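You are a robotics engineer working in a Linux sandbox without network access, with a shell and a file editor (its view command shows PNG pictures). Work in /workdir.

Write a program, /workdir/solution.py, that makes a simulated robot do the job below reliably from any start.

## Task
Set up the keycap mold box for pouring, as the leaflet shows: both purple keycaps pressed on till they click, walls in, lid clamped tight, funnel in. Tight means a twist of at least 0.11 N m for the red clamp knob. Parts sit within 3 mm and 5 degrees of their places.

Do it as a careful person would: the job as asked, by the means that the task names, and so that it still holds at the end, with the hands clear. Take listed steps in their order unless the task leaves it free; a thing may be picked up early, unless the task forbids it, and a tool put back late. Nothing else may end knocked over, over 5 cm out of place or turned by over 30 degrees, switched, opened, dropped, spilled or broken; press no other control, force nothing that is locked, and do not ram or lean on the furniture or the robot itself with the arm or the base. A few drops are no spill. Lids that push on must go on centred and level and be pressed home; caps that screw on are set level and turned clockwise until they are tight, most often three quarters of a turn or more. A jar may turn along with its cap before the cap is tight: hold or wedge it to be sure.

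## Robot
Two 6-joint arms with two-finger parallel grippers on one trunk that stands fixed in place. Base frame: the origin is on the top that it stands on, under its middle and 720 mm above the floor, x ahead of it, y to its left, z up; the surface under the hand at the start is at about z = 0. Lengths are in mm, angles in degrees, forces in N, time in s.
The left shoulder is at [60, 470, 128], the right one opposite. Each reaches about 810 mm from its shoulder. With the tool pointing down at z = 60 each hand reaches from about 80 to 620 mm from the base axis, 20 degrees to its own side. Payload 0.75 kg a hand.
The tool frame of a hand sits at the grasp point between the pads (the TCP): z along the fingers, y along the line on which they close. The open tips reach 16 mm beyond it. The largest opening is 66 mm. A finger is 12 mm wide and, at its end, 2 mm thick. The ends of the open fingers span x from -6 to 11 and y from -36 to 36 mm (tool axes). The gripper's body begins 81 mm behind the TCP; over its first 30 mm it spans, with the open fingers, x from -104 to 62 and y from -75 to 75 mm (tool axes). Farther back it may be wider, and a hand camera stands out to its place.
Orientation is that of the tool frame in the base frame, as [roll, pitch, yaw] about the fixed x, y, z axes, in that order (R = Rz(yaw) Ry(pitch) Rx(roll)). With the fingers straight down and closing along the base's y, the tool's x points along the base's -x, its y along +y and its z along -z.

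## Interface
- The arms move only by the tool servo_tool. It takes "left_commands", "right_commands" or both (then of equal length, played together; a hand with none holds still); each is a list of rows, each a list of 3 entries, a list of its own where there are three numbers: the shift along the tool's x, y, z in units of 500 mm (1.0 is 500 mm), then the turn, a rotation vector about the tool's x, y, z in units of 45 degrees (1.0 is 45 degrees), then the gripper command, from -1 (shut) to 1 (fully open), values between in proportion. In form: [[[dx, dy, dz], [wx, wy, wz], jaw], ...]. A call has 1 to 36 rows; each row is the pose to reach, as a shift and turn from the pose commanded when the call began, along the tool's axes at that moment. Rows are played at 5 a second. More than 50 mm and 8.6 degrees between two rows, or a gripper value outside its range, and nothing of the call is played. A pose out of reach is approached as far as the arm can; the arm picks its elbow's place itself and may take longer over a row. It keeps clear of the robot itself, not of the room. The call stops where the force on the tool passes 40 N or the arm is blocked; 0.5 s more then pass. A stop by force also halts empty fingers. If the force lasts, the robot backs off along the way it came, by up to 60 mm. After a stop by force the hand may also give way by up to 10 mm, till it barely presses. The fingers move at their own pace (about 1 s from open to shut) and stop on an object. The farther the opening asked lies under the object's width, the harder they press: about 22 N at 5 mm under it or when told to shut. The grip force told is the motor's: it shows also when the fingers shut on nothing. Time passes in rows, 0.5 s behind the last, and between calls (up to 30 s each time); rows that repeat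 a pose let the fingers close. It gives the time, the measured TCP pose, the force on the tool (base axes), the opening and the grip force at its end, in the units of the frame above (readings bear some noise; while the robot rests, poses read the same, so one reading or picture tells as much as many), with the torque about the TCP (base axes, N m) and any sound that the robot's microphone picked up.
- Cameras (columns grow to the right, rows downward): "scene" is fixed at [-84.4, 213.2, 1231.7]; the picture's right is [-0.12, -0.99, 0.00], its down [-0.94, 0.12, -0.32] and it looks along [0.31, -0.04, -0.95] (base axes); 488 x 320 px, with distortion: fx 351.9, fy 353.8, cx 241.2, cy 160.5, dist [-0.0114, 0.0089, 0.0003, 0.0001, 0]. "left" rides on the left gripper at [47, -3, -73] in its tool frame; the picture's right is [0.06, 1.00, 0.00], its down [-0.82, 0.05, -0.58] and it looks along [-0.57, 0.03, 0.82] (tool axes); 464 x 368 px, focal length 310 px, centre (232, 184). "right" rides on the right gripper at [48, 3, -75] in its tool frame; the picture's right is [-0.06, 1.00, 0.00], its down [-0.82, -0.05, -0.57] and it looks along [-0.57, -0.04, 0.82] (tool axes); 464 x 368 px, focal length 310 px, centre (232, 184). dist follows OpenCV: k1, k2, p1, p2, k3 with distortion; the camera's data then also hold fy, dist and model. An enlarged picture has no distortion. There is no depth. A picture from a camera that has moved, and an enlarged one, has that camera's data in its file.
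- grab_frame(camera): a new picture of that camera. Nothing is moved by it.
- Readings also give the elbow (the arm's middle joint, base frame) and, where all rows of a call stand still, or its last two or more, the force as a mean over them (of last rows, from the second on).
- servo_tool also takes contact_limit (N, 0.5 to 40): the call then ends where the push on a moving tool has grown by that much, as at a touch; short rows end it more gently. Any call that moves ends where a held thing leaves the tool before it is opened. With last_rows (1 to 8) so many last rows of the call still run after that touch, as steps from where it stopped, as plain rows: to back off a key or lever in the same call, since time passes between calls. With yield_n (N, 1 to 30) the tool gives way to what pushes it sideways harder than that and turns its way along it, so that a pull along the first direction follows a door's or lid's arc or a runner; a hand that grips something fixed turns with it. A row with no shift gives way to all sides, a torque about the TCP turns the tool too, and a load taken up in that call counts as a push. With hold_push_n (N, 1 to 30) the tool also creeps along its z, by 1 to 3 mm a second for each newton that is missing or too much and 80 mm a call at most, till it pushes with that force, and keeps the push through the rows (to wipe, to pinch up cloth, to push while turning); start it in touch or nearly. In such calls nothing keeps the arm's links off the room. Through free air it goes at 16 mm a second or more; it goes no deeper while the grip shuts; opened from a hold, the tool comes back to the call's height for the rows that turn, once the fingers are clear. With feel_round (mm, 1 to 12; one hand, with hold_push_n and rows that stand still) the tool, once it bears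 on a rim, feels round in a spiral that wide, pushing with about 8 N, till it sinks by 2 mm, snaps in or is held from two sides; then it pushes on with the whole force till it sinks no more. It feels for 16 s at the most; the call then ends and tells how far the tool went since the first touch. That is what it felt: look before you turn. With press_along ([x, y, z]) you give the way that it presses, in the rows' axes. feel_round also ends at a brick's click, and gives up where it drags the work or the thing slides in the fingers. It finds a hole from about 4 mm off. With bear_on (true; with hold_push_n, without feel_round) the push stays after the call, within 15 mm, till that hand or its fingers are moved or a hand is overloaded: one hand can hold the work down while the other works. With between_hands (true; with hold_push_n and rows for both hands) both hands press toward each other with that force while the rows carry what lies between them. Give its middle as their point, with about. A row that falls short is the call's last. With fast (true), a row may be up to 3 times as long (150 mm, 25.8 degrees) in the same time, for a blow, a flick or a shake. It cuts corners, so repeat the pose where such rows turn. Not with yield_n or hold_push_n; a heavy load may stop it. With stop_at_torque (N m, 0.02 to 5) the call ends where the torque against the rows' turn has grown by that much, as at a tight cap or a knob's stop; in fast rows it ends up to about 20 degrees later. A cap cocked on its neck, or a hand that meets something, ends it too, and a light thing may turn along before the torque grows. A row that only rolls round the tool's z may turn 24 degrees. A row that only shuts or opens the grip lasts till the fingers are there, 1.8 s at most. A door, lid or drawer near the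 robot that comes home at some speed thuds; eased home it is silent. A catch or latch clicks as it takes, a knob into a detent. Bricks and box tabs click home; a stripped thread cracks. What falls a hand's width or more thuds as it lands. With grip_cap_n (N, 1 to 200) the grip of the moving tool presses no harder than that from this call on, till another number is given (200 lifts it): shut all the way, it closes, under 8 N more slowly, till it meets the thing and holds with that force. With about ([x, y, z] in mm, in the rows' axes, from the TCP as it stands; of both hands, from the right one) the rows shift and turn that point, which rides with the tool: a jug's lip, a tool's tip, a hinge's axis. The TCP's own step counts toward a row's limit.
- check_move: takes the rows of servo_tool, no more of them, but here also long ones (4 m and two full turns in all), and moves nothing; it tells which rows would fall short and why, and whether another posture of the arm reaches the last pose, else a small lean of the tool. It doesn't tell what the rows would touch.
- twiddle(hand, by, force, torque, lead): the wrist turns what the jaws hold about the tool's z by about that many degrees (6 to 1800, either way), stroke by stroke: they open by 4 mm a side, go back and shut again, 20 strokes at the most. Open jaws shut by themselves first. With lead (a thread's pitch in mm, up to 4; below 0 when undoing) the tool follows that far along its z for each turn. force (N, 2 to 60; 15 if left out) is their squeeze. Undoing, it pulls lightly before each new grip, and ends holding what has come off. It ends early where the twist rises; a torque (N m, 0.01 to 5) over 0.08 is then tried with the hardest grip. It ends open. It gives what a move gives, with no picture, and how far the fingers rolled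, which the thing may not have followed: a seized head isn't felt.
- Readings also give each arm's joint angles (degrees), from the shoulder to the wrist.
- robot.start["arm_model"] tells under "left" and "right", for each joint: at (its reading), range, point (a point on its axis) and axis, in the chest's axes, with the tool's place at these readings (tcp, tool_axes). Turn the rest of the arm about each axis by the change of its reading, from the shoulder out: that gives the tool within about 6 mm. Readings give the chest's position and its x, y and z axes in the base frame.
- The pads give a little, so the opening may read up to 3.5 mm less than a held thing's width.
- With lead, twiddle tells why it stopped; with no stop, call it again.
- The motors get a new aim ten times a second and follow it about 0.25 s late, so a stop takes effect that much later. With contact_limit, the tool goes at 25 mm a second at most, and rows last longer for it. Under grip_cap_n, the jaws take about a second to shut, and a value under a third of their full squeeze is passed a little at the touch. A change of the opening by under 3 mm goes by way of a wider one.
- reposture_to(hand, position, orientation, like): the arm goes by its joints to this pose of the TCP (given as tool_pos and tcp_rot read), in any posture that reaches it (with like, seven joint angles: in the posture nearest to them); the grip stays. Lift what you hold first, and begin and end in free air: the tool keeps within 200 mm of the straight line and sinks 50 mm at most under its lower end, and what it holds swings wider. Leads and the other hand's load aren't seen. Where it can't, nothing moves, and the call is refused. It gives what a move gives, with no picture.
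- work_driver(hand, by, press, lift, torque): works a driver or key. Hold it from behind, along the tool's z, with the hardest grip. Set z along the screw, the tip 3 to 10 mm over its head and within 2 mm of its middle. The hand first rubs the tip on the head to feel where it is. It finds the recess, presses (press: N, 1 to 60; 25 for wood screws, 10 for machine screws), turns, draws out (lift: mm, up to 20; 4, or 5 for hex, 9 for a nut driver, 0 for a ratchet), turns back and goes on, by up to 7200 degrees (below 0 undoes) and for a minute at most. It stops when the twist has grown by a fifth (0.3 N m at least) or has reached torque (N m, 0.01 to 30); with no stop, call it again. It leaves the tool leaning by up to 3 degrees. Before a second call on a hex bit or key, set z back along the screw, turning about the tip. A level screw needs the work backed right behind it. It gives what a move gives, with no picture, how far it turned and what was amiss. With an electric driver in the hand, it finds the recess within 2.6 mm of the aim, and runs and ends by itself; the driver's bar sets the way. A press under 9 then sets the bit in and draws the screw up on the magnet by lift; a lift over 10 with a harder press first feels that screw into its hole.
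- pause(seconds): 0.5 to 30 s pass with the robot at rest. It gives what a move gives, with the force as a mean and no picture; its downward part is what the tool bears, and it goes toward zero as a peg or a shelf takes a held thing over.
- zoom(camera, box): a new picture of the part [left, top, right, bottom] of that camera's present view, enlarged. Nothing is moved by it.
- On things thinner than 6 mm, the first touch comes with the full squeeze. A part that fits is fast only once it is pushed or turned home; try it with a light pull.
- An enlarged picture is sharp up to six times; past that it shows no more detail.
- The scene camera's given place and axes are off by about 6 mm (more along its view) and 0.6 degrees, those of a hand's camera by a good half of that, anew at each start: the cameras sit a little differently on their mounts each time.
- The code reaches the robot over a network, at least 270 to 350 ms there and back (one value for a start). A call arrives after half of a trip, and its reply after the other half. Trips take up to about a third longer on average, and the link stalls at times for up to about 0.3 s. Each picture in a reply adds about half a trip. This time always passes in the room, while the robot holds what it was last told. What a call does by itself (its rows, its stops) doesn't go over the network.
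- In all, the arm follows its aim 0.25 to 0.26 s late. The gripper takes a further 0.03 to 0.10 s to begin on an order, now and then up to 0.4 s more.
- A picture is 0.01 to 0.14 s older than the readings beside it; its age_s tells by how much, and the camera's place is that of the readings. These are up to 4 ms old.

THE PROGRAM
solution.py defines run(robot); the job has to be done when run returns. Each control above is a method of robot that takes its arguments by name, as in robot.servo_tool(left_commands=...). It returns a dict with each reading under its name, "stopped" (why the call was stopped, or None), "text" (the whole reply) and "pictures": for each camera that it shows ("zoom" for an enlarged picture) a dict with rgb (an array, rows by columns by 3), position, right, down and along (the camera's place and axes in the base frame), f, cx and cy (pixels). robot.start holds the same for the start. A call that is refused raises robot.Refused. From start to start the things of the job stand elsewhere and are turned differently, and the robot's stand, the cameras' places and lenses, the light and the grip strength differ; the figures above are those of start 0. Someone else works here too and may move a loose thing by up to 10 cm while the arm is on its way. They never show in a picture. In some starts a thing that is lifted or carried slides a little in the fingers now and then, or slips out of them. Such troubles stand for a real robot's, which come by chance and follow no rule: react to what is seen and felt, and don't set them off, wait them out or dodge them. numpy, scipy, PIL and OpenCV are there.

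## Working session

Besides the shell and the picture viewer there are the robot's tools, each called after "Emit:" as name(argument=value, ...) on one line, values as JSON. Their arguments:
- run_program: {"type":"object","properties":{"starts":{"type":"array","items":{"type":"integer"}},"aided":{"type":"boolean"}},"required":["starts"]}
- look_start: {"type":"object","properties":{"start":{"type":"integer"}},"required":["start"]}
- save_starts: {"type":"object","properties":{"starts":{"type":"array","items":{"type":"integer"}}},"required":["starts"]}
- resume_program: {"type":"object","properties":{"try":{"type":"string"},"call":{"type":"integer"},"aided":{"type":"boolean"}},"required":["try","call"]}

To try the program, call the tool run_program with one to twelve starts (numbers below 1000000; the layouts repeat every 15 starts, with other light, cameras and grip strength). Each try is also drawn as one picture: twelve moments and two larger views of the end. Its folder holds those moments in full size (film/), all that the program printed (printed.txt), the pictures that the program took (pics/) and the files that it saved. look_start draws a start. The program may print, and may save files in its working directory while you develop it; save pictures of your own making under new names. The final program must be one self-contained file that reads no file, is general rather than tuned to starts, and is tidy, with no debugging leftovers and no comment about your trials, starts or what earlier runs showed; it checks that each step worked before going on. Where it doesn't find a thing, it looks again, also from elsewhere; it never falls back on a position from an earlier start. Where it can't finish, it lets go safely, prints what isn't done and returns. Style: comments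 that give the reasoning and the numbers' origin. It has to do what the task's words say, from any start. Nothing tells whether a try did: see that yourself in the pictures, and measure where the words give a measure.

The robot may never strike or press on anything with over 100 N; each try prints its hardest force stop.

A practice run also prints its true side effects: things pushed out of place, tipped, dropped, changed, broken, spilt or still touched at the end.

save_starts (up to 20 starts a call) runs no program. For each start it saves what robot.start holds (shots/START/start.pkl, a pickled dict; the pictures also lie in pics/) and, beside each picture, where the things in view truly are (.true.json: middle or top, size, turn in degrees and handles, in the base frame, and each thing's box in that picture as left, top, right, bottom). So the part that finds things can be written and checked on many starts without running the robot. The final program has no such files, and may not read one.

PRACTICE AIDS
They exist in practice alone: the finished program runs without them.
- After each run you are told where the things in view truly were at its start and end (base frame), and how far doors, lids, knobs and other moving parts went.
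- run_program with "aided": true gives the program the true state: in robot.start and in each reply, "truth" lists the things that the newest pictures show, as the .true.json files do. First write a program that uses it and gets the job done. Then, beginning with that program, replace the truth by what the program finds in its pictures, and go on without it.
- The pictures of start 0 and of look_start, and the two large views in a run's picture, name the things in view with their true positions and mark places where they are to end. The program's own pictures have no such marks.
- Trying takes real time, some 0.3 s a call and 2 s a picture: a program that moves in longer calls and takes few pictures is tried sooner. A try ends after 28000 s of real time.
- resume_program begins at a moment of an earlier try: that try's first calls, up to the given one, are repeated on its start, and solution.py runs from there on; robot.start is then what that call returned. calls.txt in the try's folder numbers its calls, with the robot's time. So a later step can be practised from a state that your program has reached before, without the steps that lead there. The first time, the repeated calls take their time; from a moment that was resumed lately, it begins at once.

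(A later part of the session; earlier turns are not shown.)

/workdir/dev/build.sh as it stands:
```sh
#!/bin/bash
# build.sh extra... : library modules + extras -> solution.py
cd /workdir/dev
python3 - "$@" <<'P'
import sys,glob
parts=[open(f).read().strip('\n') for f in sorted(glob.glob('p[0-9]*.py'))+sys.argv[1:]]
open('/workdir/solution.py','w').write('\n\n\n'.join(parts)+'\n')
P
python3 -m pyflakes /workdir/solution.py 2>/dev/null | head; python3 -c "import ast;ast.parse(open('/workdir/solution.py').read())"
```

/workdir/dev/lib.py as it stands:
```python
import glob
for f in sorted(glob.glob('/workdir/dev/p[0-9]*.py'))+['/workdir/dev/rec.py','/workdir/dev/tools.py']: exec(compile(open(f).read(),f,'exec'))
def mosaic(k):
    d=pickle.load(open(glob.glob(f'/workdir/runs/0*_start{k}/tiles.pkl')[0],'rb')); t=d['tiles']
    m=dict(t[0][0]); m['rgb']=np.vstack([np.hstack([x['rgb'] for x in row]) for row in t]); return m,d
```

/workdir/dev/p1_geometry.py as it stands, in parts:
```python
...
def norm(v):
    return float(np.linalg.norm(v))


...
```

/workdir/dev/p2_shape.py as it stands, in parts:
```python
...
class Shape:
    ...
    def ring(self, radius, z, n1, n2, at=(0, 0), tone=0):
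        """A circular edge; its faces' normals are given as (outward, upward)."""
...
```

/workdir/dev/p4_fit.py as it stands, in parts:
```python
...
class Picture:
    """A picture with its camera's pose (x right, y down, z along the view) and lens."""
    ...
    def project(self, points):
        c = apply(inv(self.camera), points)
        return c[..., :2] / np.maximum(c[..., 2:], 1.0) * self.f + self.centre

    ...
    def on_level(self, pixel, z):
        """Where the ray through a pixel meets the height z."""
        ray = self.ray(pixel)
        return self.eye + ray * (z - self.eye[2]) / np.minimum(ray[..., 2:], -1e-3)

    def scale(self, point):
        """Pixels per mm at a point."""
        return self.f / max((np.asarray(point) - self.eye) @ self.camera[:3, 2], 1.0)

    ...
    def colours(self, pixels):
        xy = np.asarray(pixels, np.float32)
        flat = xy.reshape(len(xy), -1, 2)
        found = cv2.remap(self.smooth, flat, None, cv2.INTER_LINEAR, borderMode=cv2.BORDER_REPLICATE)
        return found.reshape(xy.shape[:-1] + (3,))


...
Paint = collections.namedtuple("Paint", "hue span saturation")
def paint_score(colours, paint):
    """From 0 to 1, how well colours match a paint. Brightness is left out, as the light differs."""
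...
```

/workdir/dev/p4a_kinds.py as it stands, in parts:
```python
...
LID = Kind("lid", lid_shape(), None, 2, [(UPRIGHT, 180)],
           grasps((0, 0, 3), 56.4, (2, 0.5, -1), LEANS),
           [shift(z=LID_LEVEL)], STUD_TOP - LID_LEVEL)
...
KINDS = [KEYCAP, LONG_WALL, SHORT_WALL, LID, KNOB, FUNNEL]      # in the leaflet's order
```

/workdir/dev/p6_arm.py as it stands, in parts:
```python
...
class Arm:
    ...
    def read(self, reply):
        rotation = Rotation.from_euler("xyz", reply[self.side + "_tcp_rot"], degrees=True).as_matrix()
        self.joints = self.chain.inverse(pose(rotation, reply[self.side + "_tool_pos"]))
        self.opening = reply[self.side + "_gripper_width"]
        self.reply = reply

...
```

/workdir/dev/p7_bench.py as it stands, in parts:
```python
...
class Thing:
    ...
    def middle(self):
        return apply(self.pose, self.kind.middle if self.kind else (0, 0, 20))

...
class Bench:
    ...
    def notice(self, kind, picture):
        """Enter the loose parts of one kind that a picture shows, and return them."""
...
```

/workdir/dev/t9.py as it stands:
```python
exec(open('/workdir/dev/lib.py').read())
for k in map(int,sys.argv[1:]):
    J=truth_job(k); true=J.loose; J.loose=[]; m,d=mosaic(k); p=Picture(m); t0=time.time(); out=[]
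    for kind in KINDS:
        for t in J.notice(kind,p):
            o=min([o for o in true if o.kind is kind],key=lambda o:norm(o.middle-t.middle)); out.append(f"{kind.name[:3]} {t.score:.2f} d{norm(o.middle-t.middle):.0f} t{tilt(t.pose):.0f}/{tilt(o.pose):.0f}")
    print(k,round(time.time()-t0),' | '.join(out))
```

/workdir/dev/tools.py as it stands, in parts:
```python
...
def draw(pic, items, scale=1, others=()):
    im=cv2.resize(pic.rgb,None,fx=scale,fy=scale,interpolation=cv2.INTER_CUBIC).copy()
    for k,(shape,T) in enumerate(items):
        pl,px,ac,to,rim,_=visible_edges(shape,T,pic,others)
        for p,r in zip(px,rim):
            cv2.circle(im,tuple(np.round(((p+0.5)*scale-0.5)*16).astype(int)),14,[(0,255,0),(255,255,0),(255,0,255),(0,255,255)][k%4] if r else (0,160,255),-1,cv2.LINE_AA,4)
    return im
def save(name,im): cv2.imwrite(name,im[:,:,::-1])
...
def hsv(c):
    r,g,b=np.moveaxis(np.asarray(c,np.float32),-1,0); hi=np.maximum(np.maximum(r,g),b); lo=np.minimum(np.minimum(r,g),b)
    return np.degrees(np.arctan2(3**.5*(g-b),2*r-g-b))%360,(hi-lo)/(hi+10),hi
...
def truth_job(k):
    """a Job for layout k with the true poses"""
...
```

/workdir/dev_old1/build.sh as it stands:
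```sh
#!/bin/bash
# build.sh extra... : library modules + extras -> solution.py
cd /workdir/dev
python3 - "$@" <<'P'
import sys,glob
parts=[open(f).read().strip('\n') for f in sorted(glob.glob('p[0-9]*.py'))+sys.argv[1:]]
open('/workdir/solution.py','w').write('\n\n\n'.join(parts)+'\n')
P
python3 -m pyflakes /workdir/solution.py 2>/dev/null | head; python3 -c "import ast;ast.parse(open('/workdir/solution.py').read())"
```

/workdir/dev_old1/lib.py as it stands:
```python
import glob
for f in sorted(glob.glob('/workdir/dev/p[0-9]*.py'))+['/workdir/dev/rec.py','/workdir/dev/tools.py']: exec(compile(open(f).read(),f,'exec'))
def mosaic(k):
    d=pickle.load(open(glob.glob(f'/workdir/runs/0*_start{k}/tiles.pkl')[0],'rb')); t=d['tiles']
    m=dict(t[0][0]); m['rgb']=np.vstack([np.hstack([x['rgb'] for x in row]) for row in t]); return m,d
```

```bash
cd /workdir/dev; cat p9_job.py
```

```text
# ======================================================================================
# The job
# ======================================================================================

# Where a part is aimed at in one try after another, along and across the fingers' gap. The slots
# and holes forgive about 1.2 mm, and a picture tells the first of these two ways less well.
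AIMS = [(0, 0), (0, 0), (1.8, 0), (-1.8, 0), (0, 1.4), (0, -1.4), (3.6, 0), (-3.6, 0)]
BLOCKED = 2.3       # the tool stays this far above its goal only if something is in its way
TIGHT = 0.21        # N m as read: the 0.11 asked for, and up to 0.1 of the wrist's friction and noise


class Job(Planner):
    def __init__(self, robot):
        super().__init__(robot)
        self.lost = None        # where a part left the fingers that hasn't been seen since

    # ---------------------------------------------------------------- taking a part

    def find(self, kind):
        """The loose part of a kind that is nearest to the mold. If none is known, look from ever more places."""
        def known():
            return [thing for thing in self.loose if thing.kind is kind]

        near = self.mold.middle
        if self.lost is not None:
            near, self.lost = self.lost * (1, 1, 0), None
            self.loose = [thing for thing in self.loose if thing.kind is not kind]
            self.notice(kind, self.overview())
            for picture in self.views(near, 1, 260):
                seen = self.notice(kind, picture)
                show(picture, [one.solid for one in seen], "where lost")
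        if not known():
            self.notice(kind, self.overview())
        # At 290 mm a hand's camera sees 430 by 340 mm, so these views overlap by half.
        grid = np.array(list(itertools.product((110, 280, 450), range(-250, 600, 165), [10])))
        for point in sorted(grid, key=lambda point: norm(point - near)):
            if not known():
                for picture in self.views(point, 1, 290):
                    seen = self.notice(kind, picture)
                    show(picture, [one.solid for one in seen], "sweep")
        if not known():
            raise Trouble(f"no {kind.name} is to be seen")
        return min(known(), key=lambda thing: norm(thing.middle - self.mold.middle) + 1000 * (thing.score < 0.2))

    def find_again(self, thing, picture):
        """Find a part anew in a hand's picture. Someone may have moved it."""
        kind, board = thing.kind, self.board
        board.pose = flat(fit(board.shape, board.pose, picture, 5, (2, 2, 1, 0.1, 0.1, 0.4), others=[self.mold.solid]).pose)
        self.loose.remove(thing)
        if kind is LID:
            seen = [thing] * self.locate(thing, picture, 130)
            self.loose += seen
        else:
            seen = self.notice(kind, picture)
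        if not seen:
            show(picture, [self.board.solid], f"no {kind.name}")
            self.mirages.append(thing)
            raise Trouble(f"the {kind.name} isn't where it was")
        thing = min(seen, key=lambda one: norm(one.middle - thing.middle))
        self.settle(thing, picture, 3)
        show(picture, [one.solid for one in seen] + [self.board.solid], f"{kind.name} {[round(one.score, 2) for one in seen]}")
        return thing

    def get_over(self, thing, place):
        """Bring a hand over a part, planning anew with each look at it. Gives the part and the plan."""
        plan = self.plan(thing, place)
        if plan is None:        # a closer look may show that it lies otherwise
            for picture in self.views(thing.middle, 2):
                thing = self.find_again(thing, picture)
            plan = self.plan(thing, place)
        for _ in range(4):
            if plan is None:
                break
            arm, before = plan.arm, thing.middle
            self.use(arm)
            arm.jaw = OPEN
            self.travel(arm, drawn_back(plan.pick))
            thing = self.find_again(thing, arm.look())
            plan = self.plan(thing, place)
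            if plan and plan.arm is arm and norm(thing.middle - before) < 30:
                return thing, plan
        raise Trouble(f"no grasp takes the {thing.kind.name} to its place")

    def pick(self, thing, place):
        """Take a part up, in a grasp that brings it to its place or on its way there. Gives the arm."""
        thing, plan = self.get_over(thing, place)
        kind, arm, grasp = thing.kind, plan.arm, plan.grasp
        arm.jaw = plan.opening
        self.travel(arm, drawn_back(plan.pick))
        arm.move(plan.pick @ shift(z=-32))
        arm.set_jaw(plan.opening)
        picture = arm.look_at(thing.corners, 30)
        self.settle(thing, picture, 4)
        show(picture, [thing.solid], f"close {thing.score:.2f}")
        T = min((thing.pose @ twin @ grasp.pose for twin in kind.twins), key=lambda T: apart(T, plan.pick)[1])
        note("pick", kind.name, arm.side, round(plan.cost, 1), "lean", 180 - tilt(T), "tilt", tilt(thing.pose), "height", self.height(thing), d6(T, plan.pick))
        truth(thing, arm)
        if thing.score < 0.45 or apart(T, plan.pick)[0] > 10:
            raise Trouble(f"the {kind.name} isn't where it was")
        arm.approach(T, -22 * T[:3, 2])
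        held = inv(arm.pose) @ T @ inv(grasp.pose)
        held[1, 3] = inv(grasp.pose)[1, 3]      # the fingers centre the part between them
        note("  at", d6(arm.pose, T))
        arm.set_jaw(0)
        note("  grip", arm.opening, arm.reply[arm.side + "_grip_force"], d6(arm.pose, T))
        # The pads give, so the opening reads up to 3.5 mm less than the part's width.
        if not -3.6 < arm.opening - grasp.width < 2:
            raise Trouble(f"the fingers didn't close on the {kind.name} as they should")
        self.loose.remove(thing)
        arm.load, arm.grasp = Thing(kind.shape, held, kind), grasp
        arm.move(shift(z=14) @ T, 5)
        arm.move(shift(z=60) @ T, 15)
        if not self.see_load(arm, arm.look_at(apply(arm.pose, arm.load.corners), 40)):
            self.set_down(arm, T)
            raise Trouble(f"the {kind.name} wasn't in the fingers as it should be")
        return arm

    @staticmethod
    def check_grip(arm):
        if arm.opening < 2:     # the thinnest part is 5 mm
            raise Trouble(f"the {arm.load.kind.name} has slipped out of the fingers")

    def see_load(self, arm, picture):
        """Find how the part sits in the fingers. Tells whether it was found.

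        A picture tells depth poorly, so the part counts as being where it was gripped, unless it fits
        clearly better slid along the pads or turned between them.
        """
        self.check_grip(arm)
        load, view = arm.load, picture.seen_from(arm.pose)
        best = fit(load.shape, load.anchor, view, 3, (0.7, 0.3, 0.4, 0.5, 0.5, 1), load.kind.paint)
        note("  in hand", round(best.score, 2), best.count, d6(best.pose, load.anchor), "opening", arm.opening)
        if best.score < 0.85:
            pads = shift(TIP_X, 0, TIP_Z - 4)
            starts = [shift(z=slid) @ pads @ turn(EY, turned) @ inv(pads) @ load.anchor
                      for slid in (0, 6) for turned in range(-45, 46, 15)]
            moved = max((fit(load.shape, start, view, 5, (3, 0.4, 5, 0.7, 8, 1.5), load.kind.paint) for start in starts),
                        key=lambda found: found.score * found.count ** 0.25)
            note("  slid?", round(moved.score, 2), moved.count, d6(moved.pose, load.anchor))
            if moved.score > max(best.score + 0.12, 0.5):
                best, load.anchor = moved, moved.pose
        show(picture, [(load.shape, arm.pose @ best.pose)], f"held {best.score:.2f}")
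        truth(load, arm, self.mold, best.pose)
        if best.score > 0.4:
            load.pose = best.pose
        return best.score > 0.4

    # ---------------------------------------------------------------- letting go of it

    def let_go(self, arm):
        """Ease the press, open the fingers a little and draw them back."""
        arm.go_on(shift(z=-0.5) @ arm.pose, step=4)
        arm.load = None
        arm.set_jaw(min(arm.grasp.width + RELEASE, OPEN))
        self.withdraw(arm)

    @staticmethod
    def withdraw(arm):
        T = arm.pose
        arm.move(T @ shift(z=-15), 5)
        arm.move(drawn_back(T), 15)

    def set_down(self, arm, T):
        """Lower the held part till it touches, which should be near the tool pose T, and let go of it."""
        arm.approach(shift(z=6) @ T, 18 * EZ)
        for height in range(2, -11, -2):
            if arm.go_on(shift(z=height) @ T) > BLOCKED:
                break
        self.check_grip(arm)
        self.loose.append(Thing(arm.load.shape, arm.pose @ arm.load.pose, arm.load.kind))
        note("  set down at", height)
        truth(self.loose[-1], arm)
        self.let_go(arm)

    def put_aside(self, arm, place):
        """Set the held part down on a free spot, so that it can be taken anew."""
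        station = self.station_for(arm, place)
        if station is None:
            raise Trouble(f"the {arm.load.kind.name} can't be set down as it is held")
        note("station", station[:3, 3], tilt(station))
        self.travel(arm, above(station @ inv(arm.load.pose), apply(station, arm.load.shape.corners)[:, 2].min()))
        self.see_load(arm, arm.look())
        self.set_down(arm, station @ inv(arm.load.pose))

    # ---------------------------------------------------------------- putting it in

    def see_both(self, arm):
        """Find the held part and the mold in one picture, so that the arm's errors drop out."""
        picture = arm.look()
        self.see_load(arm, picture)
        before = self.mold.pose
        if not self.locate(self.mold, picture, 130, [(arm.load.shape, arm.pose @ arm.load.pose)]):
            self.rise(arm)
            self.seek_mold()
            raise Trouble("the mold wasn't where it had been")
        if apart(self.mold.pose, before)[0] > 20:
            raise Trouble("the mold has been moved")

    def tool_at(self, arm, place, height):
        """The tool's pose that holds the part this far above a place."""
        return self.mold.pose @ shift(z=height) @ place @ inv(arm.load.pose)

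    def miss(self, arm, place):
        """How far the held part is beside a place, at the worst end of its foot, and how far above it."""
        kind = arm.load.kind
        foot = kind.shape.corners[kind.shape.corners[:, 2] < 1] * (not kind.round)
        off = apply(inv(self.mold.pose) @ arm.pose @ arm.load.pose, foot) - apply(place, foot)
        return np.linalg.norm(off[:, :2], axis=1).max(), off[:, 2].mean()

    def line_up(self, arm, place):
        """Bring the held part just above where it goes in."""
        kind = arm.load.kind
        T = above(self.tool_at(arm, place, 0), self.mold.pose[2, 3] + place[2, 3])
        if kind is LID:     # it hides the mold, so the look is taken from beside it
            T = max((shift(z=up) @ T @ shift(y=y) for y in (85, -85) for up in (20, 0)),
                    key=lambda P: min(arm.room(P), self.clearance(P, OPEN, load=arm.load), 8))
        self.travel(arm, T)
        self.see_both(arm)
        for _ in range(3):
            arm.approach(self.tool_at(arm, place, kind.entry + 4), 18 * self.mold.pose[:3, 2])
            if kind is not LID:
                self.see_both(arm)
            note("  lined up", np.array(self.miss(arm, place)))
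            if self.miss(arm, place)[0] < 0.9:
                break

    def press(self, arm, place, height, circle=0.0):
        """Lower the held part to a height, after circling there if asked. Gives how far it stays above it."""
        around = [apply(turn(EZ, a), circle * EX) for a in range(0, 720, 45) if circle]
        short = arm.go_on(*[self.tool_at(arm, place @ shift(*aside), height) for aside in around + [0 * EX]])
        note("  down", height, circle, short, np.array(self.miss(arm, place)), arm.reply[arm.side + "_wrist_force"])
        if circle or short > BLOCKED: truth(arm.load, arm, self.mold)
        self.check_grip(arm)
        return short

    def push_home(self, arm, place):
        """Lower the held part into its place. Tells whether it got there."""
        kind = arm.load.kind
        if kind is KEYCAP:      # it clicks at 7 to 17 N; the last step is 25 N
            arm.clicked = False
            for height in range(-3, -19, -3):
                self.press(arm, place, height)
                if arm.clicked:
                    return True
            return False
        # In short steps, as a wall that catches at one end turns in the fingers at about 7 N.
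        for height in np.arange(kind.entry - 2, max(kind.entry - 11, kind.seat + 2), -2):
            if all(self.press(arm, place, height, circle) > BLOCKED for circle in (0, 2.5)):
                return False
        # The heights are known to about 2 mm, so a part that stops over 3 mm high is caught on something.
        return any(self.press(arm, place, kind.seat - 5, circle) < 5 + 3.2 for circle in (0, 2))

    def insert(self, arm, place):
        """Put the held part into its place and let go of it. Tells whether that could be done in this grasp."""
        kind = arm.load.kind
        for aside in AIMS:
            twin = self.place_options(arm, kind, arm.load.pose, arm.grasp.width, self.mold.pose @ place, least=-2)[1]
            if twin is None or not arm.grasp.direct:
                break
            aim = place @ twin @ shift(*aside)
            self.line_up(arm, aim)
            if self.push_home(arm, aim):
                self.let_go(arm)
                return True
            arm.move(self.tool_at(arm, aim, kind.entry + 15), 5)
        return False

    def height_in_place(self, kind, place, picture):
        """How far above its place a picture shows a part, or None if it doesn't show it there."""
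        expected = shift(z=kind.seat / 2) @ place
        if not self.locate(self.mold, picture, 130, [(kind.shape, self.mold.pose @ expected)]):
            return None
        part = fit(kind.shape, expected, picture.seen_from(self.mold.pose), 4, (0.5, 0.5, 4, 1, 1, 1),
                   kind.paint, [(self.mold.shape, np.eye(4))])
        note("  in place", round(part.score, 2), part.count, d6(part.pose, place))
        show(picture, [self.mold.solid, (kind.shape, self.mold.pose @ part.pose)], "after")
        off = difference(part.pose, place)
        return off[2] if part.score > 0.5 and norm(off[:2]) < 2.5 and tilt(part.pose) < 4 else None

    def sits(self, kind, place, arm=None):
        """Whether a part is seen in its place, by the arm that has just put it there or from other sides."""
        if arm is not None:
            arm.set_jaw(OPEN)
        for picture in itertools.chain([arm.look()] if arm else [], self.views(apply(self.mold.pose, place[:3, 3]), 2)):
            height = self.height_in_place(kind, place, picture)
            if height is not None and height < kind.seat + 2.5:
                return True
        return False

    def bring(self, kind, place):
        """Bring a part into its place, from wherever it is now. It may have to be set down on the way."""
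        for _ in range(5):
            arm = next((arm for arm in self.arms if arm.load is not None), None)
            if arm is None:
                # What slipped out over the mold may have fallen into place; a keycap has to click, though.
                near = self.lost is not None and norm(self.lost - self.mold.middle) < 150
                if near and kind is not KEYCAP and self.sits(kind, place):
                    self.lost = None
                    return
                arm = self.pick(self.find(kind), place)
            self.use(arm)
            if not self.insert(arm, place):
                self.put_aside(arm, place)
                continue
            self.lost = self.mold.middle
            if not self.sits(kind, place, arm):
                break
            self.lost = None
            return
        raise Trouble(f"the {kind.name} doesn't get into its place")

    # ---------------------------------------------------------------- screwing a knob down

    def over_knob(self, place, height):
        """The tool's pose, with its axis on the stud, in which the fingertips reach 8 mm down the knob's side."""
        return self.mold.pose @ place @ shift(z=height + KNOB_HEIGHT - 8 + TIP_Z) @ turn(EY, 180)

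    def get_round_knob(self, place):
        """Look at a knob and set the open fingers round it. Gives the arm and the rolls that it may take."""
        T = self.over_knob(place, 0)
        arm, rolls = max(((arm, self.roll_range(arm, T)) for arm in self.arms),
                         key=lambda choice: len(choice[1]) + min(choice[0].room(T), 10) - apart(choice[0].pose, T)[0] / 40)
        if len(rolls) < 8:
            raise Trouble("there is no room to turn the knob")
        # The camera looks along the tool's -x, and should have the rest of the mold in view.
        poses = [arm.chain.forward(np.r_[arm.solve(T)[:5], roll] + arm.offsets) for roll in rolls]
        rolled = inv(T) @ max(poses, key=lambda P: P[:3, 0] @ (T[:3, 3] - self.mold.middle))
        self.use(arm)
        arm.jaw = OPEN
        self.travel(arm, drawn_back(T @ rolled))
        height = self.height_in_place(KNOB, place, arm.look())
        if height is None or apart(T, self.over_knob(place, 0))[0] > 20:
            self.seek_mold()
            raise Trouble("the knob wasn't where it had been")
        arm.jaw = KNOB_OPENING
        arm.approach(self.over_knob(place, np.clip(height, 0, KNOB.seat)) @ rolled, 22 * EZ)
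        note("  knob", arm.side, rolls[0], rolls[-1], height)
        return arm, rolls

    @staticmethod
    def grip_knob(arm, roll, depth):
        """Roll the open fingers back, grip the knob and bear down on it, so that the mold doesn't turn along."""
        arm.roll(arm.joints[5] - roll, 23)
        arm.set_jaw(0)
        if abs(arm.opening - 24.5) > 3:
            raise Trouble("the fingers didn't close on the knob as they should")
        arm.go_on(shift(z=-depth) @ arm.goal)

    def spin_down(self, place):
        """Turn a knob by two turns or so, in long strokes. Tells whether it began to resist."""
        arm, rolls = self.get_round_knob(place)
        free = True
        for _ in range(min(6, int(np.ceil(750 / (rolls[-1] - rolls[0]))))):
            self.grip_knob(arm, rolls[-1], 3)
            start = arm.joints[5]
            free = arm.roll(start - rolls[0], 10, stop_at_torque=0.12)
            note("  stroke", start - arm.joints[5], arm.twist, arm.opening)
            truth(Thing(KNOB.shape, shift(z=TIP_Z + 6) @ turn(EY, 180), KNOB), arm, self.mold)
            if free:    # the thread has a pitch of 1 mm
                arm.go_on(shift(z=3 - (start - rolls[0]) / 360) @ arm.goal)
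            arm.set_jaw(KNOB_OPENING)
            if not free:
                break
        self.withdraw(arm)
        return not free

    def wrench(self, place):
        """Turn a knob on in steps of 2 degrees, till two readings show that it is tight. Tells whether they did."""
        arm, rolls = self.get_round_knob(place)
        self.grip_knob(arm, min(max(arm.joints[5], rolls[0] + 35), rolls[-1]), 5)
        readings = 0
        for _ in range(16):
            if readings < 2:
                arm.roll(2, 2)
                readings += arm.twist > TIGHT
                note("  fine", arm.twist, arm.aim[5] - arm.joints[5])
        truth(Thing(KNOB.shape, shift(z=TIP_Z + 6) @ turn(EY, 180), KNOB), arm, self.mold)
        arm.go_on(shift(z=5) @ arm.goal)
        arm.set_jaw(KNOB_OPENING)
        self.withdraw(arm)
        return readings == 2

    def tighten(self, place):
        """Screw a knob down on the lid, which takes six turns."""
        for _ in range(12):
            if self.spin_down(place) and self.wrench(place):
                heights = (self.height_in_place(KNOB, place, picture)
                           for picture in self.views(apply(self.mold.pose, place[:3, 3]), 3))
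                if any(height is not None and height < 2.5 for height in heights):
                    return
                raise Trouble("the knob is stiff, but not down on the lid")
        raise Trouble("the knob doesn't get tight")

    # ---------------------------------------------------------------- going on when a step fails

    def rise(self, arm):
        """Bring a hand, with what it holds, up to where it is clear of everything."""
        if arm.load is not None:
            low = apply(arm.pose, arm.load.corners)[:, 2].min()
            if low < CLEAR_HEIGHT - 10:
                arm.move(above(arm.pose, low), 8)
        elif arm.pose[2, 3] < CLEAR_HEIGHT:
            self.withdraw(arm)

    def recover(self):
        """Find out whether a part is still held, free an empty hand and raise both."""
        for arm in self.arms:
            if arm.load is not None:
                arm.set_jaw(0)
                if arm.opening < 2:
                    self.lost, arm.load = arm.pose[:3, 3], None
            if arm.load is None and arm.jaw == 0:
                arm.set_jaw(min(arm.opening + RELEASE, OPEN))
            self.rise(arm)

    def persist(self, tries, step, *arguments):
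        """Try a step till it works."""
        for attempt in range(tries):
            try:
                if attempt:
                    self.recover()
                return step(*arguments)
            except (Trouble, self.robot.Refused) as error:
                reason = str(error)
                note("TROUBLE", reason)
                print("!", reason[:90], end="; ")
                dump(self)
        raise Trouble(reason)

    def install(self, kind, place):
        note("=====", kind.name)
        self.persist(8, self.bring, kind, place)
        if kind is KNOB:
            self.persist(3, self.tighten, place)
        self.mold.shape.add(kind.shape, place)
        self.fitted.append((kind, place))

    def leave(self):
        """Set down what is still held, and draw both arms back."""
        for arm in self.arms:
            if arm.load is not None:
                self.put_aside(arm, arm.load.kind.places[0])
            self.park(arm)


def work(robot):
    job = Job(robot)
    steps = [(kind, place) for kind in KINDS for place in kind.places]
    try:
        job.persist(3, job.get_ready)
        for step in steps:
            job.install(*step)
        print("The mold box is ready for pouring.")
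    except Trouble as trouble:
        print(f"Stopped, as {trouble}. Not done:", ", ".join(kind.name for kind, _ in steps[len(job.fitted):]))
    try:
        job.persist(3, lambda: (job.recover(), job.leave()))
    except Trouble as trouble:
        print(f"The arms are not drawn back, as {trouble}.")
```

```bash
cd /workdir/dev; cat > t10.py <<'E'
exec(open('/workdir/dev/lib.py').read())
ims=[]
for k in map(int,sys.argv[1:]):
    J=truth_job(k); true=J.loose; J.loose=[]; m,d=mosaic(k); p=Picture(m); out=[]
    for kind in KINDS:
        if kind is LID: continue
        for t in J.notice(kind,p):
            o=min([o for o in true if o.kind is kind],key=lambda o:norm(o.middle-t.middle))
            px=p.project(t.middle); r=kind.radius*p.scale(t.middle)
            a=np.radians(np.arange(0,360,10)); ring=px+1.5*r*np.c_[np.cos(a),np.sin(a)]
            h,s,v=hsv(p.colours(ring[None])[0])
            wide=Paint(kind.paint.hue,kind.paint.span*2.5,0.22)
            print(k,kind.name,f"{t.score:.2f} d{norm(o.middle-t.middle):.0f}",t.middle.round(),'ring sat',np.median(s).round(2),'hue',np.median(h).round(),'coloured',(s>0.25).mean().round(2),'wide',(paint_score(p.colours(ring[None])[0],wide)>0.5).mean().round(2))
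    if len(ims)<1: save('/workdir/pics/t10.png',draw(p,[t.solid for t in J.loose]))
    ims.append(1)
E
OMP_NUM_THREADS=1 python3 t10.py 2 0 1 3 4 5 6 7
```

```text
2 keycap 0.70 d25 [453. 183.  11.] ring sat 0.09 hue 27.0 coloured 0.0 wide 0.0
2 keycap 0.34 d508 [ 432. -303.   10.] ring sat 0.07 hue 19.0 coloured 0.17 wide 0.0
2 keycap 0.14 d604 [ 246. -358.   10.] ring sat 0.1 hue 275.0 coloured 0.19 wide 0.25
2 keycap 0.41 d622 [ 232. -372.   11.] ring sat 0.12 hue 277.0 coloured 0.17 wide 0.19
2 long wall 0.55 d13 [335. 358.  19.] ring sat 0.12 hue 27.0 coloured 0.47 wide 0.06
2 long wall 0.60 d11 [280. 360.  20.] ring sat 0.33 hue 31.0 coloured 0.64 wide 0.06
2 long wall 0.42 d654 [ 473. -270.   22.] ring sat 0.06 hue 13.0 coloured 0.0 wide 0.0
2 long wall 0.25 d777 [ 506. -387.    8.] ring sat 0.09 hue 27.0 coloured 0.36 wide 0.14
2 short wall 0.51 d16 [330. 263.  20.] ring sat 0.33 hue 30.0 coloured 0.69 wide 0.64
2 short wall 0.53 d15 [275. 264.  21.] ring sat 0.35 hue 31.0 coloured 0.94 wide 0.86
2 knob 0.64 d22 [389. 158.   9.] ring sat 0.09 hue 29.0 coloured 0.31 wide 0.0
2 knob 0.71 d13 [230. 245.   9.] ring sat 0.33 hue 32.0 coloured 1.0 wide 0.0
2 funnel 0.75 d22 [105.  60.  18.] ring sat 0.09 hue 28.0 coloured 0.08 wide 0.08
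0 keycap 0.57 d5 [398. 243.  11.] ring sat 0.07 hue 44.0 coloured 0.14 wide 0.0
0 keycap 0.50 d4 [350. 205.  11.] ring sat 0.34 hue 37.0 coloured 1.0 wide 0.0
0 keycap 0.20 d570 [ 248. -358.   11.] ring sat 0.18 hue 270.0 coloured 0.36 wide 0.42
0 keycap 0.19 d543 [ 247. -330.   11.] ring sat 0.21 hue 269.0 coloured 0.31 wide 0.44
0 keycap 0.12 d535 [ 228. -319.   11.] ring sat 0.17 hue 269.0 coloured 0.33 wide 0.42
0 keycap 0.21 d561 [ 231. -346.   11.] ring sat 0.16 hue 271.0 coloured 0.19 wide 0.25
0 keycap 0.15 d551 [ 223. -333.   11.] ring sat 0.15 hue 269.0 coloured 0.17 wide 0.25
0 keycap 0.40 d539 [ 208. -317.   10.] ring sat 0.11 hue 267.0 coloured 0.14 wide 0.25
0 long wall 0.66 d5 [329. 369.  22.] ring sat 0.32 hue 37.0 coloured 0.67 wide 0.08
0 long wall 0.70 d4 [274. 368.  22.] ring sat 0.32 hue 37.0 coloured 0.97 wide 0.08
0 short wall 0.70 d5 [330. 275.  21.] ring sat 0.36 hue 36.0 coloured 0.94 wide 0.97
0 short wall 0.14 d329 [318. 601.  21.] ring sat 0.67 hue 22.0 coloured 0.94 wide 0.94
0 short wall 0.78 d5 [275. 276.  21.] ring sat 0.37 hue 36.0 coloured 1.0 wide 1.0
0 knob 0.71 d6 [360. 112.  10.] ring sat 0.36 hue 37.0 coloured 0.78 wide 0.0
0 knob 0.83 d2 [149. 227.  11.] ring sat 0.07 hue 37.0 coloured 0.39 wide 0.0
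0 funnel 0.89 d6 [ 238. -149.   24.] ring sat 0.31 hue 36.0 coloured 0.53 wide 0.56
1 keycap 0.50 d5 [435. 191.  11.] ring sat 0.17 hue 31.0 coloured 0.0 wide 0.0
1 keycap 0.45 d6 [364. 347.  12.] ring sat 0.4 hue 33.0 coloured 0.81 wide 0.0
1 keycap 0.16 d561 [ 206. -323.   10.] ring sat 0.15 hue 297.0 coloured 0.08 wide 0.08
1 long wall 0.62 d7 [336. 378.  21.] ring sat 0.37 hue 32.0 coloured 0.64 wide 0.08
1 long wall 0.57 d5 [280. 378.  22.] ring sat 0.4 hue 33.0 coloured 0.94 wide 0.08
1 short wall 0.36 d319 [330. 601.  20.] ring sat 0.71 hue 20.0 coloured 0.97 wide 1.0
1 short wall 0.78 d6 [337. 285.  21.] ring sat 0.43 hue 31.0 coloured 1.0 wide 1.0
1 short wall 0.66 d6 [281. 285.  21.] ring sat 0.44 hue 31.0 coloured 1.0 wide 1.0
1 knob 0.74 d6 [345. 219.  10.] ring sat 0.43 hue 32.0 coloured 1.0 wide 0.0
1 knob 0.83 d5 [180.  26.  10.] ring sat 0.42 hue 30.0 coloured 0.81 wide 0.06
1 funnel 0.81 d5 [363. 100.  25.] ring sat 0.44 hue 32.0 coloured 0.64 wide 0.64
3 keycap 0.64 d12 [278. 342.  11.] ring sat 0.16 hue 31.0 coloured 0.0 wide 0.0
3 keycap 0.57 d12 [170. 249.  11.] ring sat 0.16 hue 31.0 coloured 0.0 wide 0.0
3 long wall 0.67 d16 [376. 236.  23.] ring sat 0.35 hue 32.0 coloured 0.64 wide 0.06
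3 long wall 0.68 d16 [320. 236.  22.] ring sat 0.39 hue 33.0 coloured 0.89 wide 0.06
3 short wall 0.83 d16 [376. 142.  21.] ring sat 0.43 hue 31.0 coloured 0.94 wide 0.97
3 short wall 0.87 d15 [320. 143.  21.] ring sat 0.43 hue 32.0 coloured 1.0 wide 1.0
3 knob 0.83 d16 [ 412. -259.   10.] ring sat 0.4 hue 30.0 coloured 0.61 wide 0.0
3 knob 0.74 d11 [106.  26.  11.] ring sat 0.16 hue 29.0 coloured 0.0 wide 0.0
3 funnel 0.62 d10 [ 156. -154.   20.] ring sat 0.16 hue 32.0 coloured 0.19 wide 0.19
4 keycap 0.71 d10 [354. 221.  11.] ring sat 0.27 hue 32.0 coloured 0.69 wide 0.0
4 keycap 0.64 d16 [ 79. 269.  11.] ring sat 0.03 hue 20.0 coloured 0.0 wide 0.0
4 keycap 0.15 d572 [ 214. -328.   11.] ring sat 0.14 hue 269.0 coloured 0.22 wide 0.33
4 keycap 0.35 d586 [ 219. -343.   10.] ring sat 0.24 hue 268.0 coloured 0.47 wide 0.58
4 keycap 0.40 d597 [ 238. -359.   11.] ring sat 0.23 hue 268.0 coloured 0.39 wide 0.53
4 long wall 0.64 d9 [327. 369.  20.] ring sat 0.13 hue 32.0 coloured 0.44 wide 0.06
4 long wall 0.65 d10 [271. 371.  19.] ring sat 0.29 hue 33.0 coloured 0.64 wide 0.06
4 short wall 0.50 d12 [326. 272.  20.] ring sat 0.29 hue 32.0 coloured 0.78 wide 0.83
4 short wall 0.50 d10 [271. 274.  20.] ring sat 0.32 hue 32.0 coloured 0.94 wide 0.97
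4 knob 0.74 d14 [448. 171.   9.] ring sat 0.06 hue 26.0 coloured 0.0 wide 0.0
4 knob 0.80 d11 [ 159. -139.   10.] ring sat 0.29 hue 32.0 coloured 0.58 wide 0.0
4 funnel 0.75 d16 [139. 138.  25.] ring sat 0.07 hue 28.0 coloured 0.36 wide 0.36
5 keycap 0.70 d11 [177. 496.  12.] ring sat 0.08 hue 32.0 coloured 0.0 wide 0.0
5 keycap 0.67 d5 [175. 446.  10.] ring sat 0.08 hue 33.0 coloured 0.25 wide 0.0
5 keycap 0.33 d815 [ 264. -360.   11.] ring sat 0.03 hue 271.0 coloured 0.06 wide 0.11
5 long wall 0.59 d6 [338. 372.  19.] ring sat 0.12 hue 35.0 coloured 0.47 wide 0.06
5 long wall 0.58 d6 [282. 372.  19.] ring sat 0.3 hue 34.0 coloured 0.67 wide 0.06
5 short wall 0.56 d6 [338. 281.  19.] ring sat 0.31 hue 34.0 coloured 0.69 wide 0.69
5 short wall 0.57 d6 [283. 280.  19.] ring sat 0.34 hue 33.0 coloured 0.92 wide 0.94
5 knob 0.68 d2 [396. 160.  10.] ring sat 0.08 hue 33.0 coloured 0.31 wide 0.0
5 knob 0.80 d4 [249. 263.  10.] ring sat 0.32 hue 33.0 coloured 1.0 wide 0.0
5 funnel 0.85 d4 [264. 151.  25.] ring sat 0.31 hue 34.0 coloured 1.0 wide 1.0
6 keycap 0.57 d22 [401. 123.  11.] ring sat 0.03 hue 17.0 coloured 0.0 wide 0.0
6 keycap 0.57 d21 [317. 446.  12.] ring sat 0.23 hue 34.0 coloured 0.28 wide 0.0
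6 keycap 0.16 d455 [ 273. -291.   10.] ring sat 0.08 hue 263.0 coloured 0.19 wide 0.19
6 keycap 0.40 d505 [ 145. -289.   10.] ring sat 0.12 hue 260.0 coloured 0.17 wide 0.31
6 long wall 0.45 d20 [288. 417.  20.] ring sat 0.25 hue 33.0 coloured 0.5 wide 0.08
6 long wall 0.49 d20 [233. 417.  21.] ring sat 0.27 hue 33.0 coloured 0.61 wide 0.03
6 short wall 0.67 d20 [288. 325.  21.] ring sat 0.31 hue 32.0 coloured 0.92 wide 0.92
6 short wall 0.68 d20 [232. 325.  21.] ring sat 0.32 hue 33.0 coloured 1.0 wide 1.0
6 knob 0.67 d21 [307. 147.  10.] ring sat 0.33 hue 34.0 coloured 1.0 wide 0.0
6 knob 0.70 d21 [74. 20. 10.] ring sat 0.02 hue 14.0 coloured 0.0 wide 0.0
6 funnel 0.80 d21 [ 133. -142.   24.] ring sat 0.03 hue 20.0 coloured 0.19 wide 0.19
7 keycap 0.66 d11 [292. 461.  10.] ring sat 0.11 hue 35.0 coloured 0.0 wide 0.0
7 keycap 0.69 d10 [268. 419.  11.] ring sat 0.14 hue 35.0 coloured 0.42 wide 0.0
7 keycap 0.13 d731 [ 232. -317.   11.] ring sat 0.19 hue 281.0 coloured 0.31 wide 0.42
7 keycap 0.17 d758 [ 235. -345.    9.] ring sat 0.17 hue 283.0 coloured 0.28 wide 0.36
7 keycap 0.20 d743 [ 218. -329.   11.] ring sat 0.14 hue 286.0 coloured 0.19 wide 0.25
7 keycap 0.13 d727 [ 215. -313.   11.] ring sat 0.17 hue 279.0 coloured 0.28 wide 0.33
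7 keycap 0.42 d717 [ 199. -301.   12.] ring sat 0.09 hue 275.0 coloured 0.14 wide 0.28
7 long wall 0.71 d13 [325. 354.  16.] ring sat 0.34 hue 36.0 coloured 0.61 wide 0.06
7 long wall 0.71 d11 [269. 351.  18.] ring sat 0.36 hue 36.0 coloured 0.92 wide 0.06
7 short wall 0.13 d358 [318. 611.  21.] ring sat 0.69 hue 21.0 coloured 0.97 wide 0.97
7 short wall 0.82 d11 [327. 262.  19.] ring sat 0.4 hue 35.0 coloured 0.89 wide 0.89
7 short wall 0.77 d11 [273. 259.  20.] ring sat 0.41 hue 34.0 coloured 1.0 wide 1.0
7 knob 0.76 d12 [356.  63.  10.] ring sat 0.4 hue 33.0 coloured 1.0 wide 0.0
7 knob 0.89 d10 [230. 224.  10.] ring sat 0.39 hue 35.0 coloured 1.0 wide 0.0
7 funnel 0.72 d14 [ 203. -102.   16.] ring sat 0.4 hue 35.0 coloured 0.78 wide 0.78
```

View /workdir/pics/t10.png

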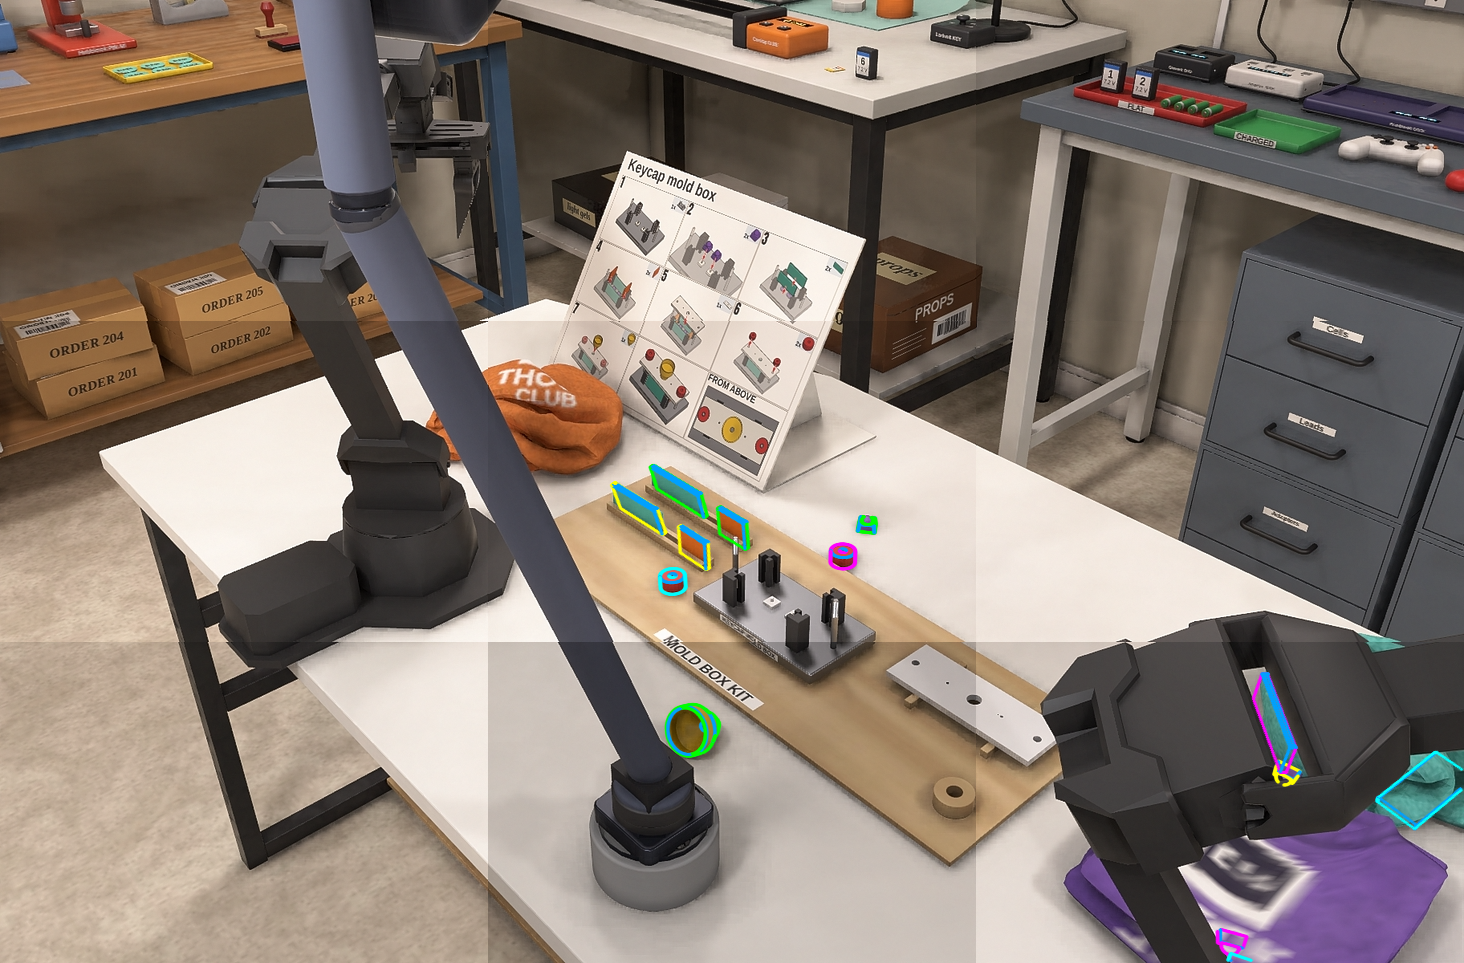

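```bash
cd /workdir/dev; python3 - <<'E'
s=open('p4b_find.py').read()
old=s[s.index("        _, _, width, height, area = boxes[label]"):s.index("            found.append(match_blob")]
new='''        _, _, width, height, area = boxes[label]
        size = kind.radius * picture.scale(picture.on_level(centres[label], 15))
        left, top, right, bottom = np.maximum(np.r_[centres[label] - 5 * size, centres[label] + 5 * size], 0).astype(int)
        # A part covers 1 to 3 times its radius squared, and comes twice at the most. Far more of its
        # colour round it is cloth or the like; a blob far too small is a speck or a glint.
        if (size > 4 and area > 0.15 * size ** 2 and mask[top:bottom, left:right].sum() < 7.5 * size ** 2
                and 0.6 * size < max(width, height) < 3.5 * size):
'''
s=s.replace(old,new); open('p4b_find.py','w').write(s)
E
OMP_NUM_THREADS=1 python3 t9.py 0 1 2 3 & OMP_NUM_THREADS=1 python3 t9.py 4 5 6 7; wait
```

```text
0 12 key 0.57 d5 t7/0 | key 0.50 d4 t10/0 | lon 0.66 d5 t4/0 | lon 0.70 d4 t4/0 | sho 0.70 d5 t5/0 | sho 0.78 d5 t3/0 | lid 1.00 d12 t2/0 | kno 0.71 d6 t7/0 | kno 0.83 d2 t7/31 | fun 0.89 d6 t2/0
1 12 key 0.50 d5 t2/0 | key 0.45 d6 t1/0 | lon 0.62 d7 t6/0 | lon 0.57 d5 t5/0 | sho 0.78 d6 t4/0 | sho 0.66 d6 t3/0 | lid 1.00 d6 t2/0 | kno 0.74 d6 t6/0 | kno 0.83 d5 t11/0 | fun 0.81 d5 t2/0
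2 14 key 0.70 d25 t1/0 | lon 0.55 d13 t14/0 | lon 0.60 d11 t15/0 | lon 0.42 d654 t7/0 | lon 0.25 d777 t86/0 | sho 0.51 d16 t4/0 | sho 0.53 d15 t2/0 | lid 0.92 d13 t1/0 | kno 0.64 d22 t2/0 | kno 0.71 d13 t3/0 | fun 0.75 d22 t63/63
3 13 key 0.64 d12 t0/0 | key 0.57 d12 t1/0 | lon 0.67 d16 t5/0 | lon 0.68 d16 t5/0 | sho 0.83 d16 t5/0 | sho 0.87 d15 t4/0 | lid 0.94 d16 t2/0 | kno 0.83 d16 t8/0 | kno 0.74 d11 t8/0 | fun 0.62 d10 t63/63
4 14 key 0.71 d10 t2/0 | key 0.64 d16 t1/0 | lon 0.64 d9 t6/0 | lon 0.65 d10 t11/0 | sho 0.50 d12 t10/0 | sho 0.50 d10 t5/0 | lid 0.83 d14 t3/0 | kno 0.74 d14 t4/0 | kno 0.80 d11 t7/0 | fun 0.75 d16 t1/0
5 13 key 0.70 d11 t2/0 | key 0.67 d5 t15/28 | lon 0.59 d6 t10/0 | lon 0.58 d6 t8/0 | sho 0.56 d6 t19/0 | sho 0.57 d6 t16/0 | lid 0.93 d5 t2/0 | kno 0.68 d2 t6/12 | kno 0.80 d4 t5/0 | fun 0.85 d4 t2/0
6 11 key 0.57 d22 t3/0 | key 0.57 d21 t2/0 | lon 0.45 d20 t9/0 | lon 0.49 d20 t9/0 | sho 0.67 d20 t5/0 | sho 0.68 d20 t3/0 | lid 1.00 d22 t2/0 | kno 0.67 d21 t6/0 | kno 0.70 d21 t8/0 | fun 0.80 d21 t0/0
7 13 key 0.66 d11 t2/0 | key 0.69 d10 t1/0 | lon 0.71 d13 t8/0 | lon 0.71 d11 t8/0 | sho 0.82 d11 t6/0 | sho 0.77 d11 t6/0 | lid 0.91 d25 t1/0 | kno 0.76 d12 t7/0 | kno 0.89 d10 t7/0 | fun 0.72 d14 t63/63
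```

```bash
cd /workdir/dev; ./build.sh rec.py; (OMP_NUM_THREADS=1 timeout 560 python3 mock.py 1 2>&1 | tail -5) ; tail -3 /tmp/mock1/notes.txt
```

```text
! the fingers didn't close on the knob as they should; ! the knob wasn't where it had been; ! the knob wasn't where it had been; Stopped, as the knob wasn't where it had been. Not done: knob, knob, funnel

time 201
long wall [  0.1 -23.9  31. ] short wall [-43.9   0.1  31. ] long wall [ 0. 24. 31.] short wall [44.1 -0.  31. ] lid [130.1  31.4  15.8] funnel [ -34.4 -122.    21. ] keycap [-14.9  -0.   26.4] knob [-132.1   49.1    6.7] keycap [15.1  0.1 26.4] knob [67.8  0.8 66.7] 352   located 0.65 1305 [ 4.08 -0.8  -8.11 -1.23 -4.45 -0.15] free 0.65 0.23 
352 v083 located 0.65
352 TROUBLE the knob wasn't where it had been
```

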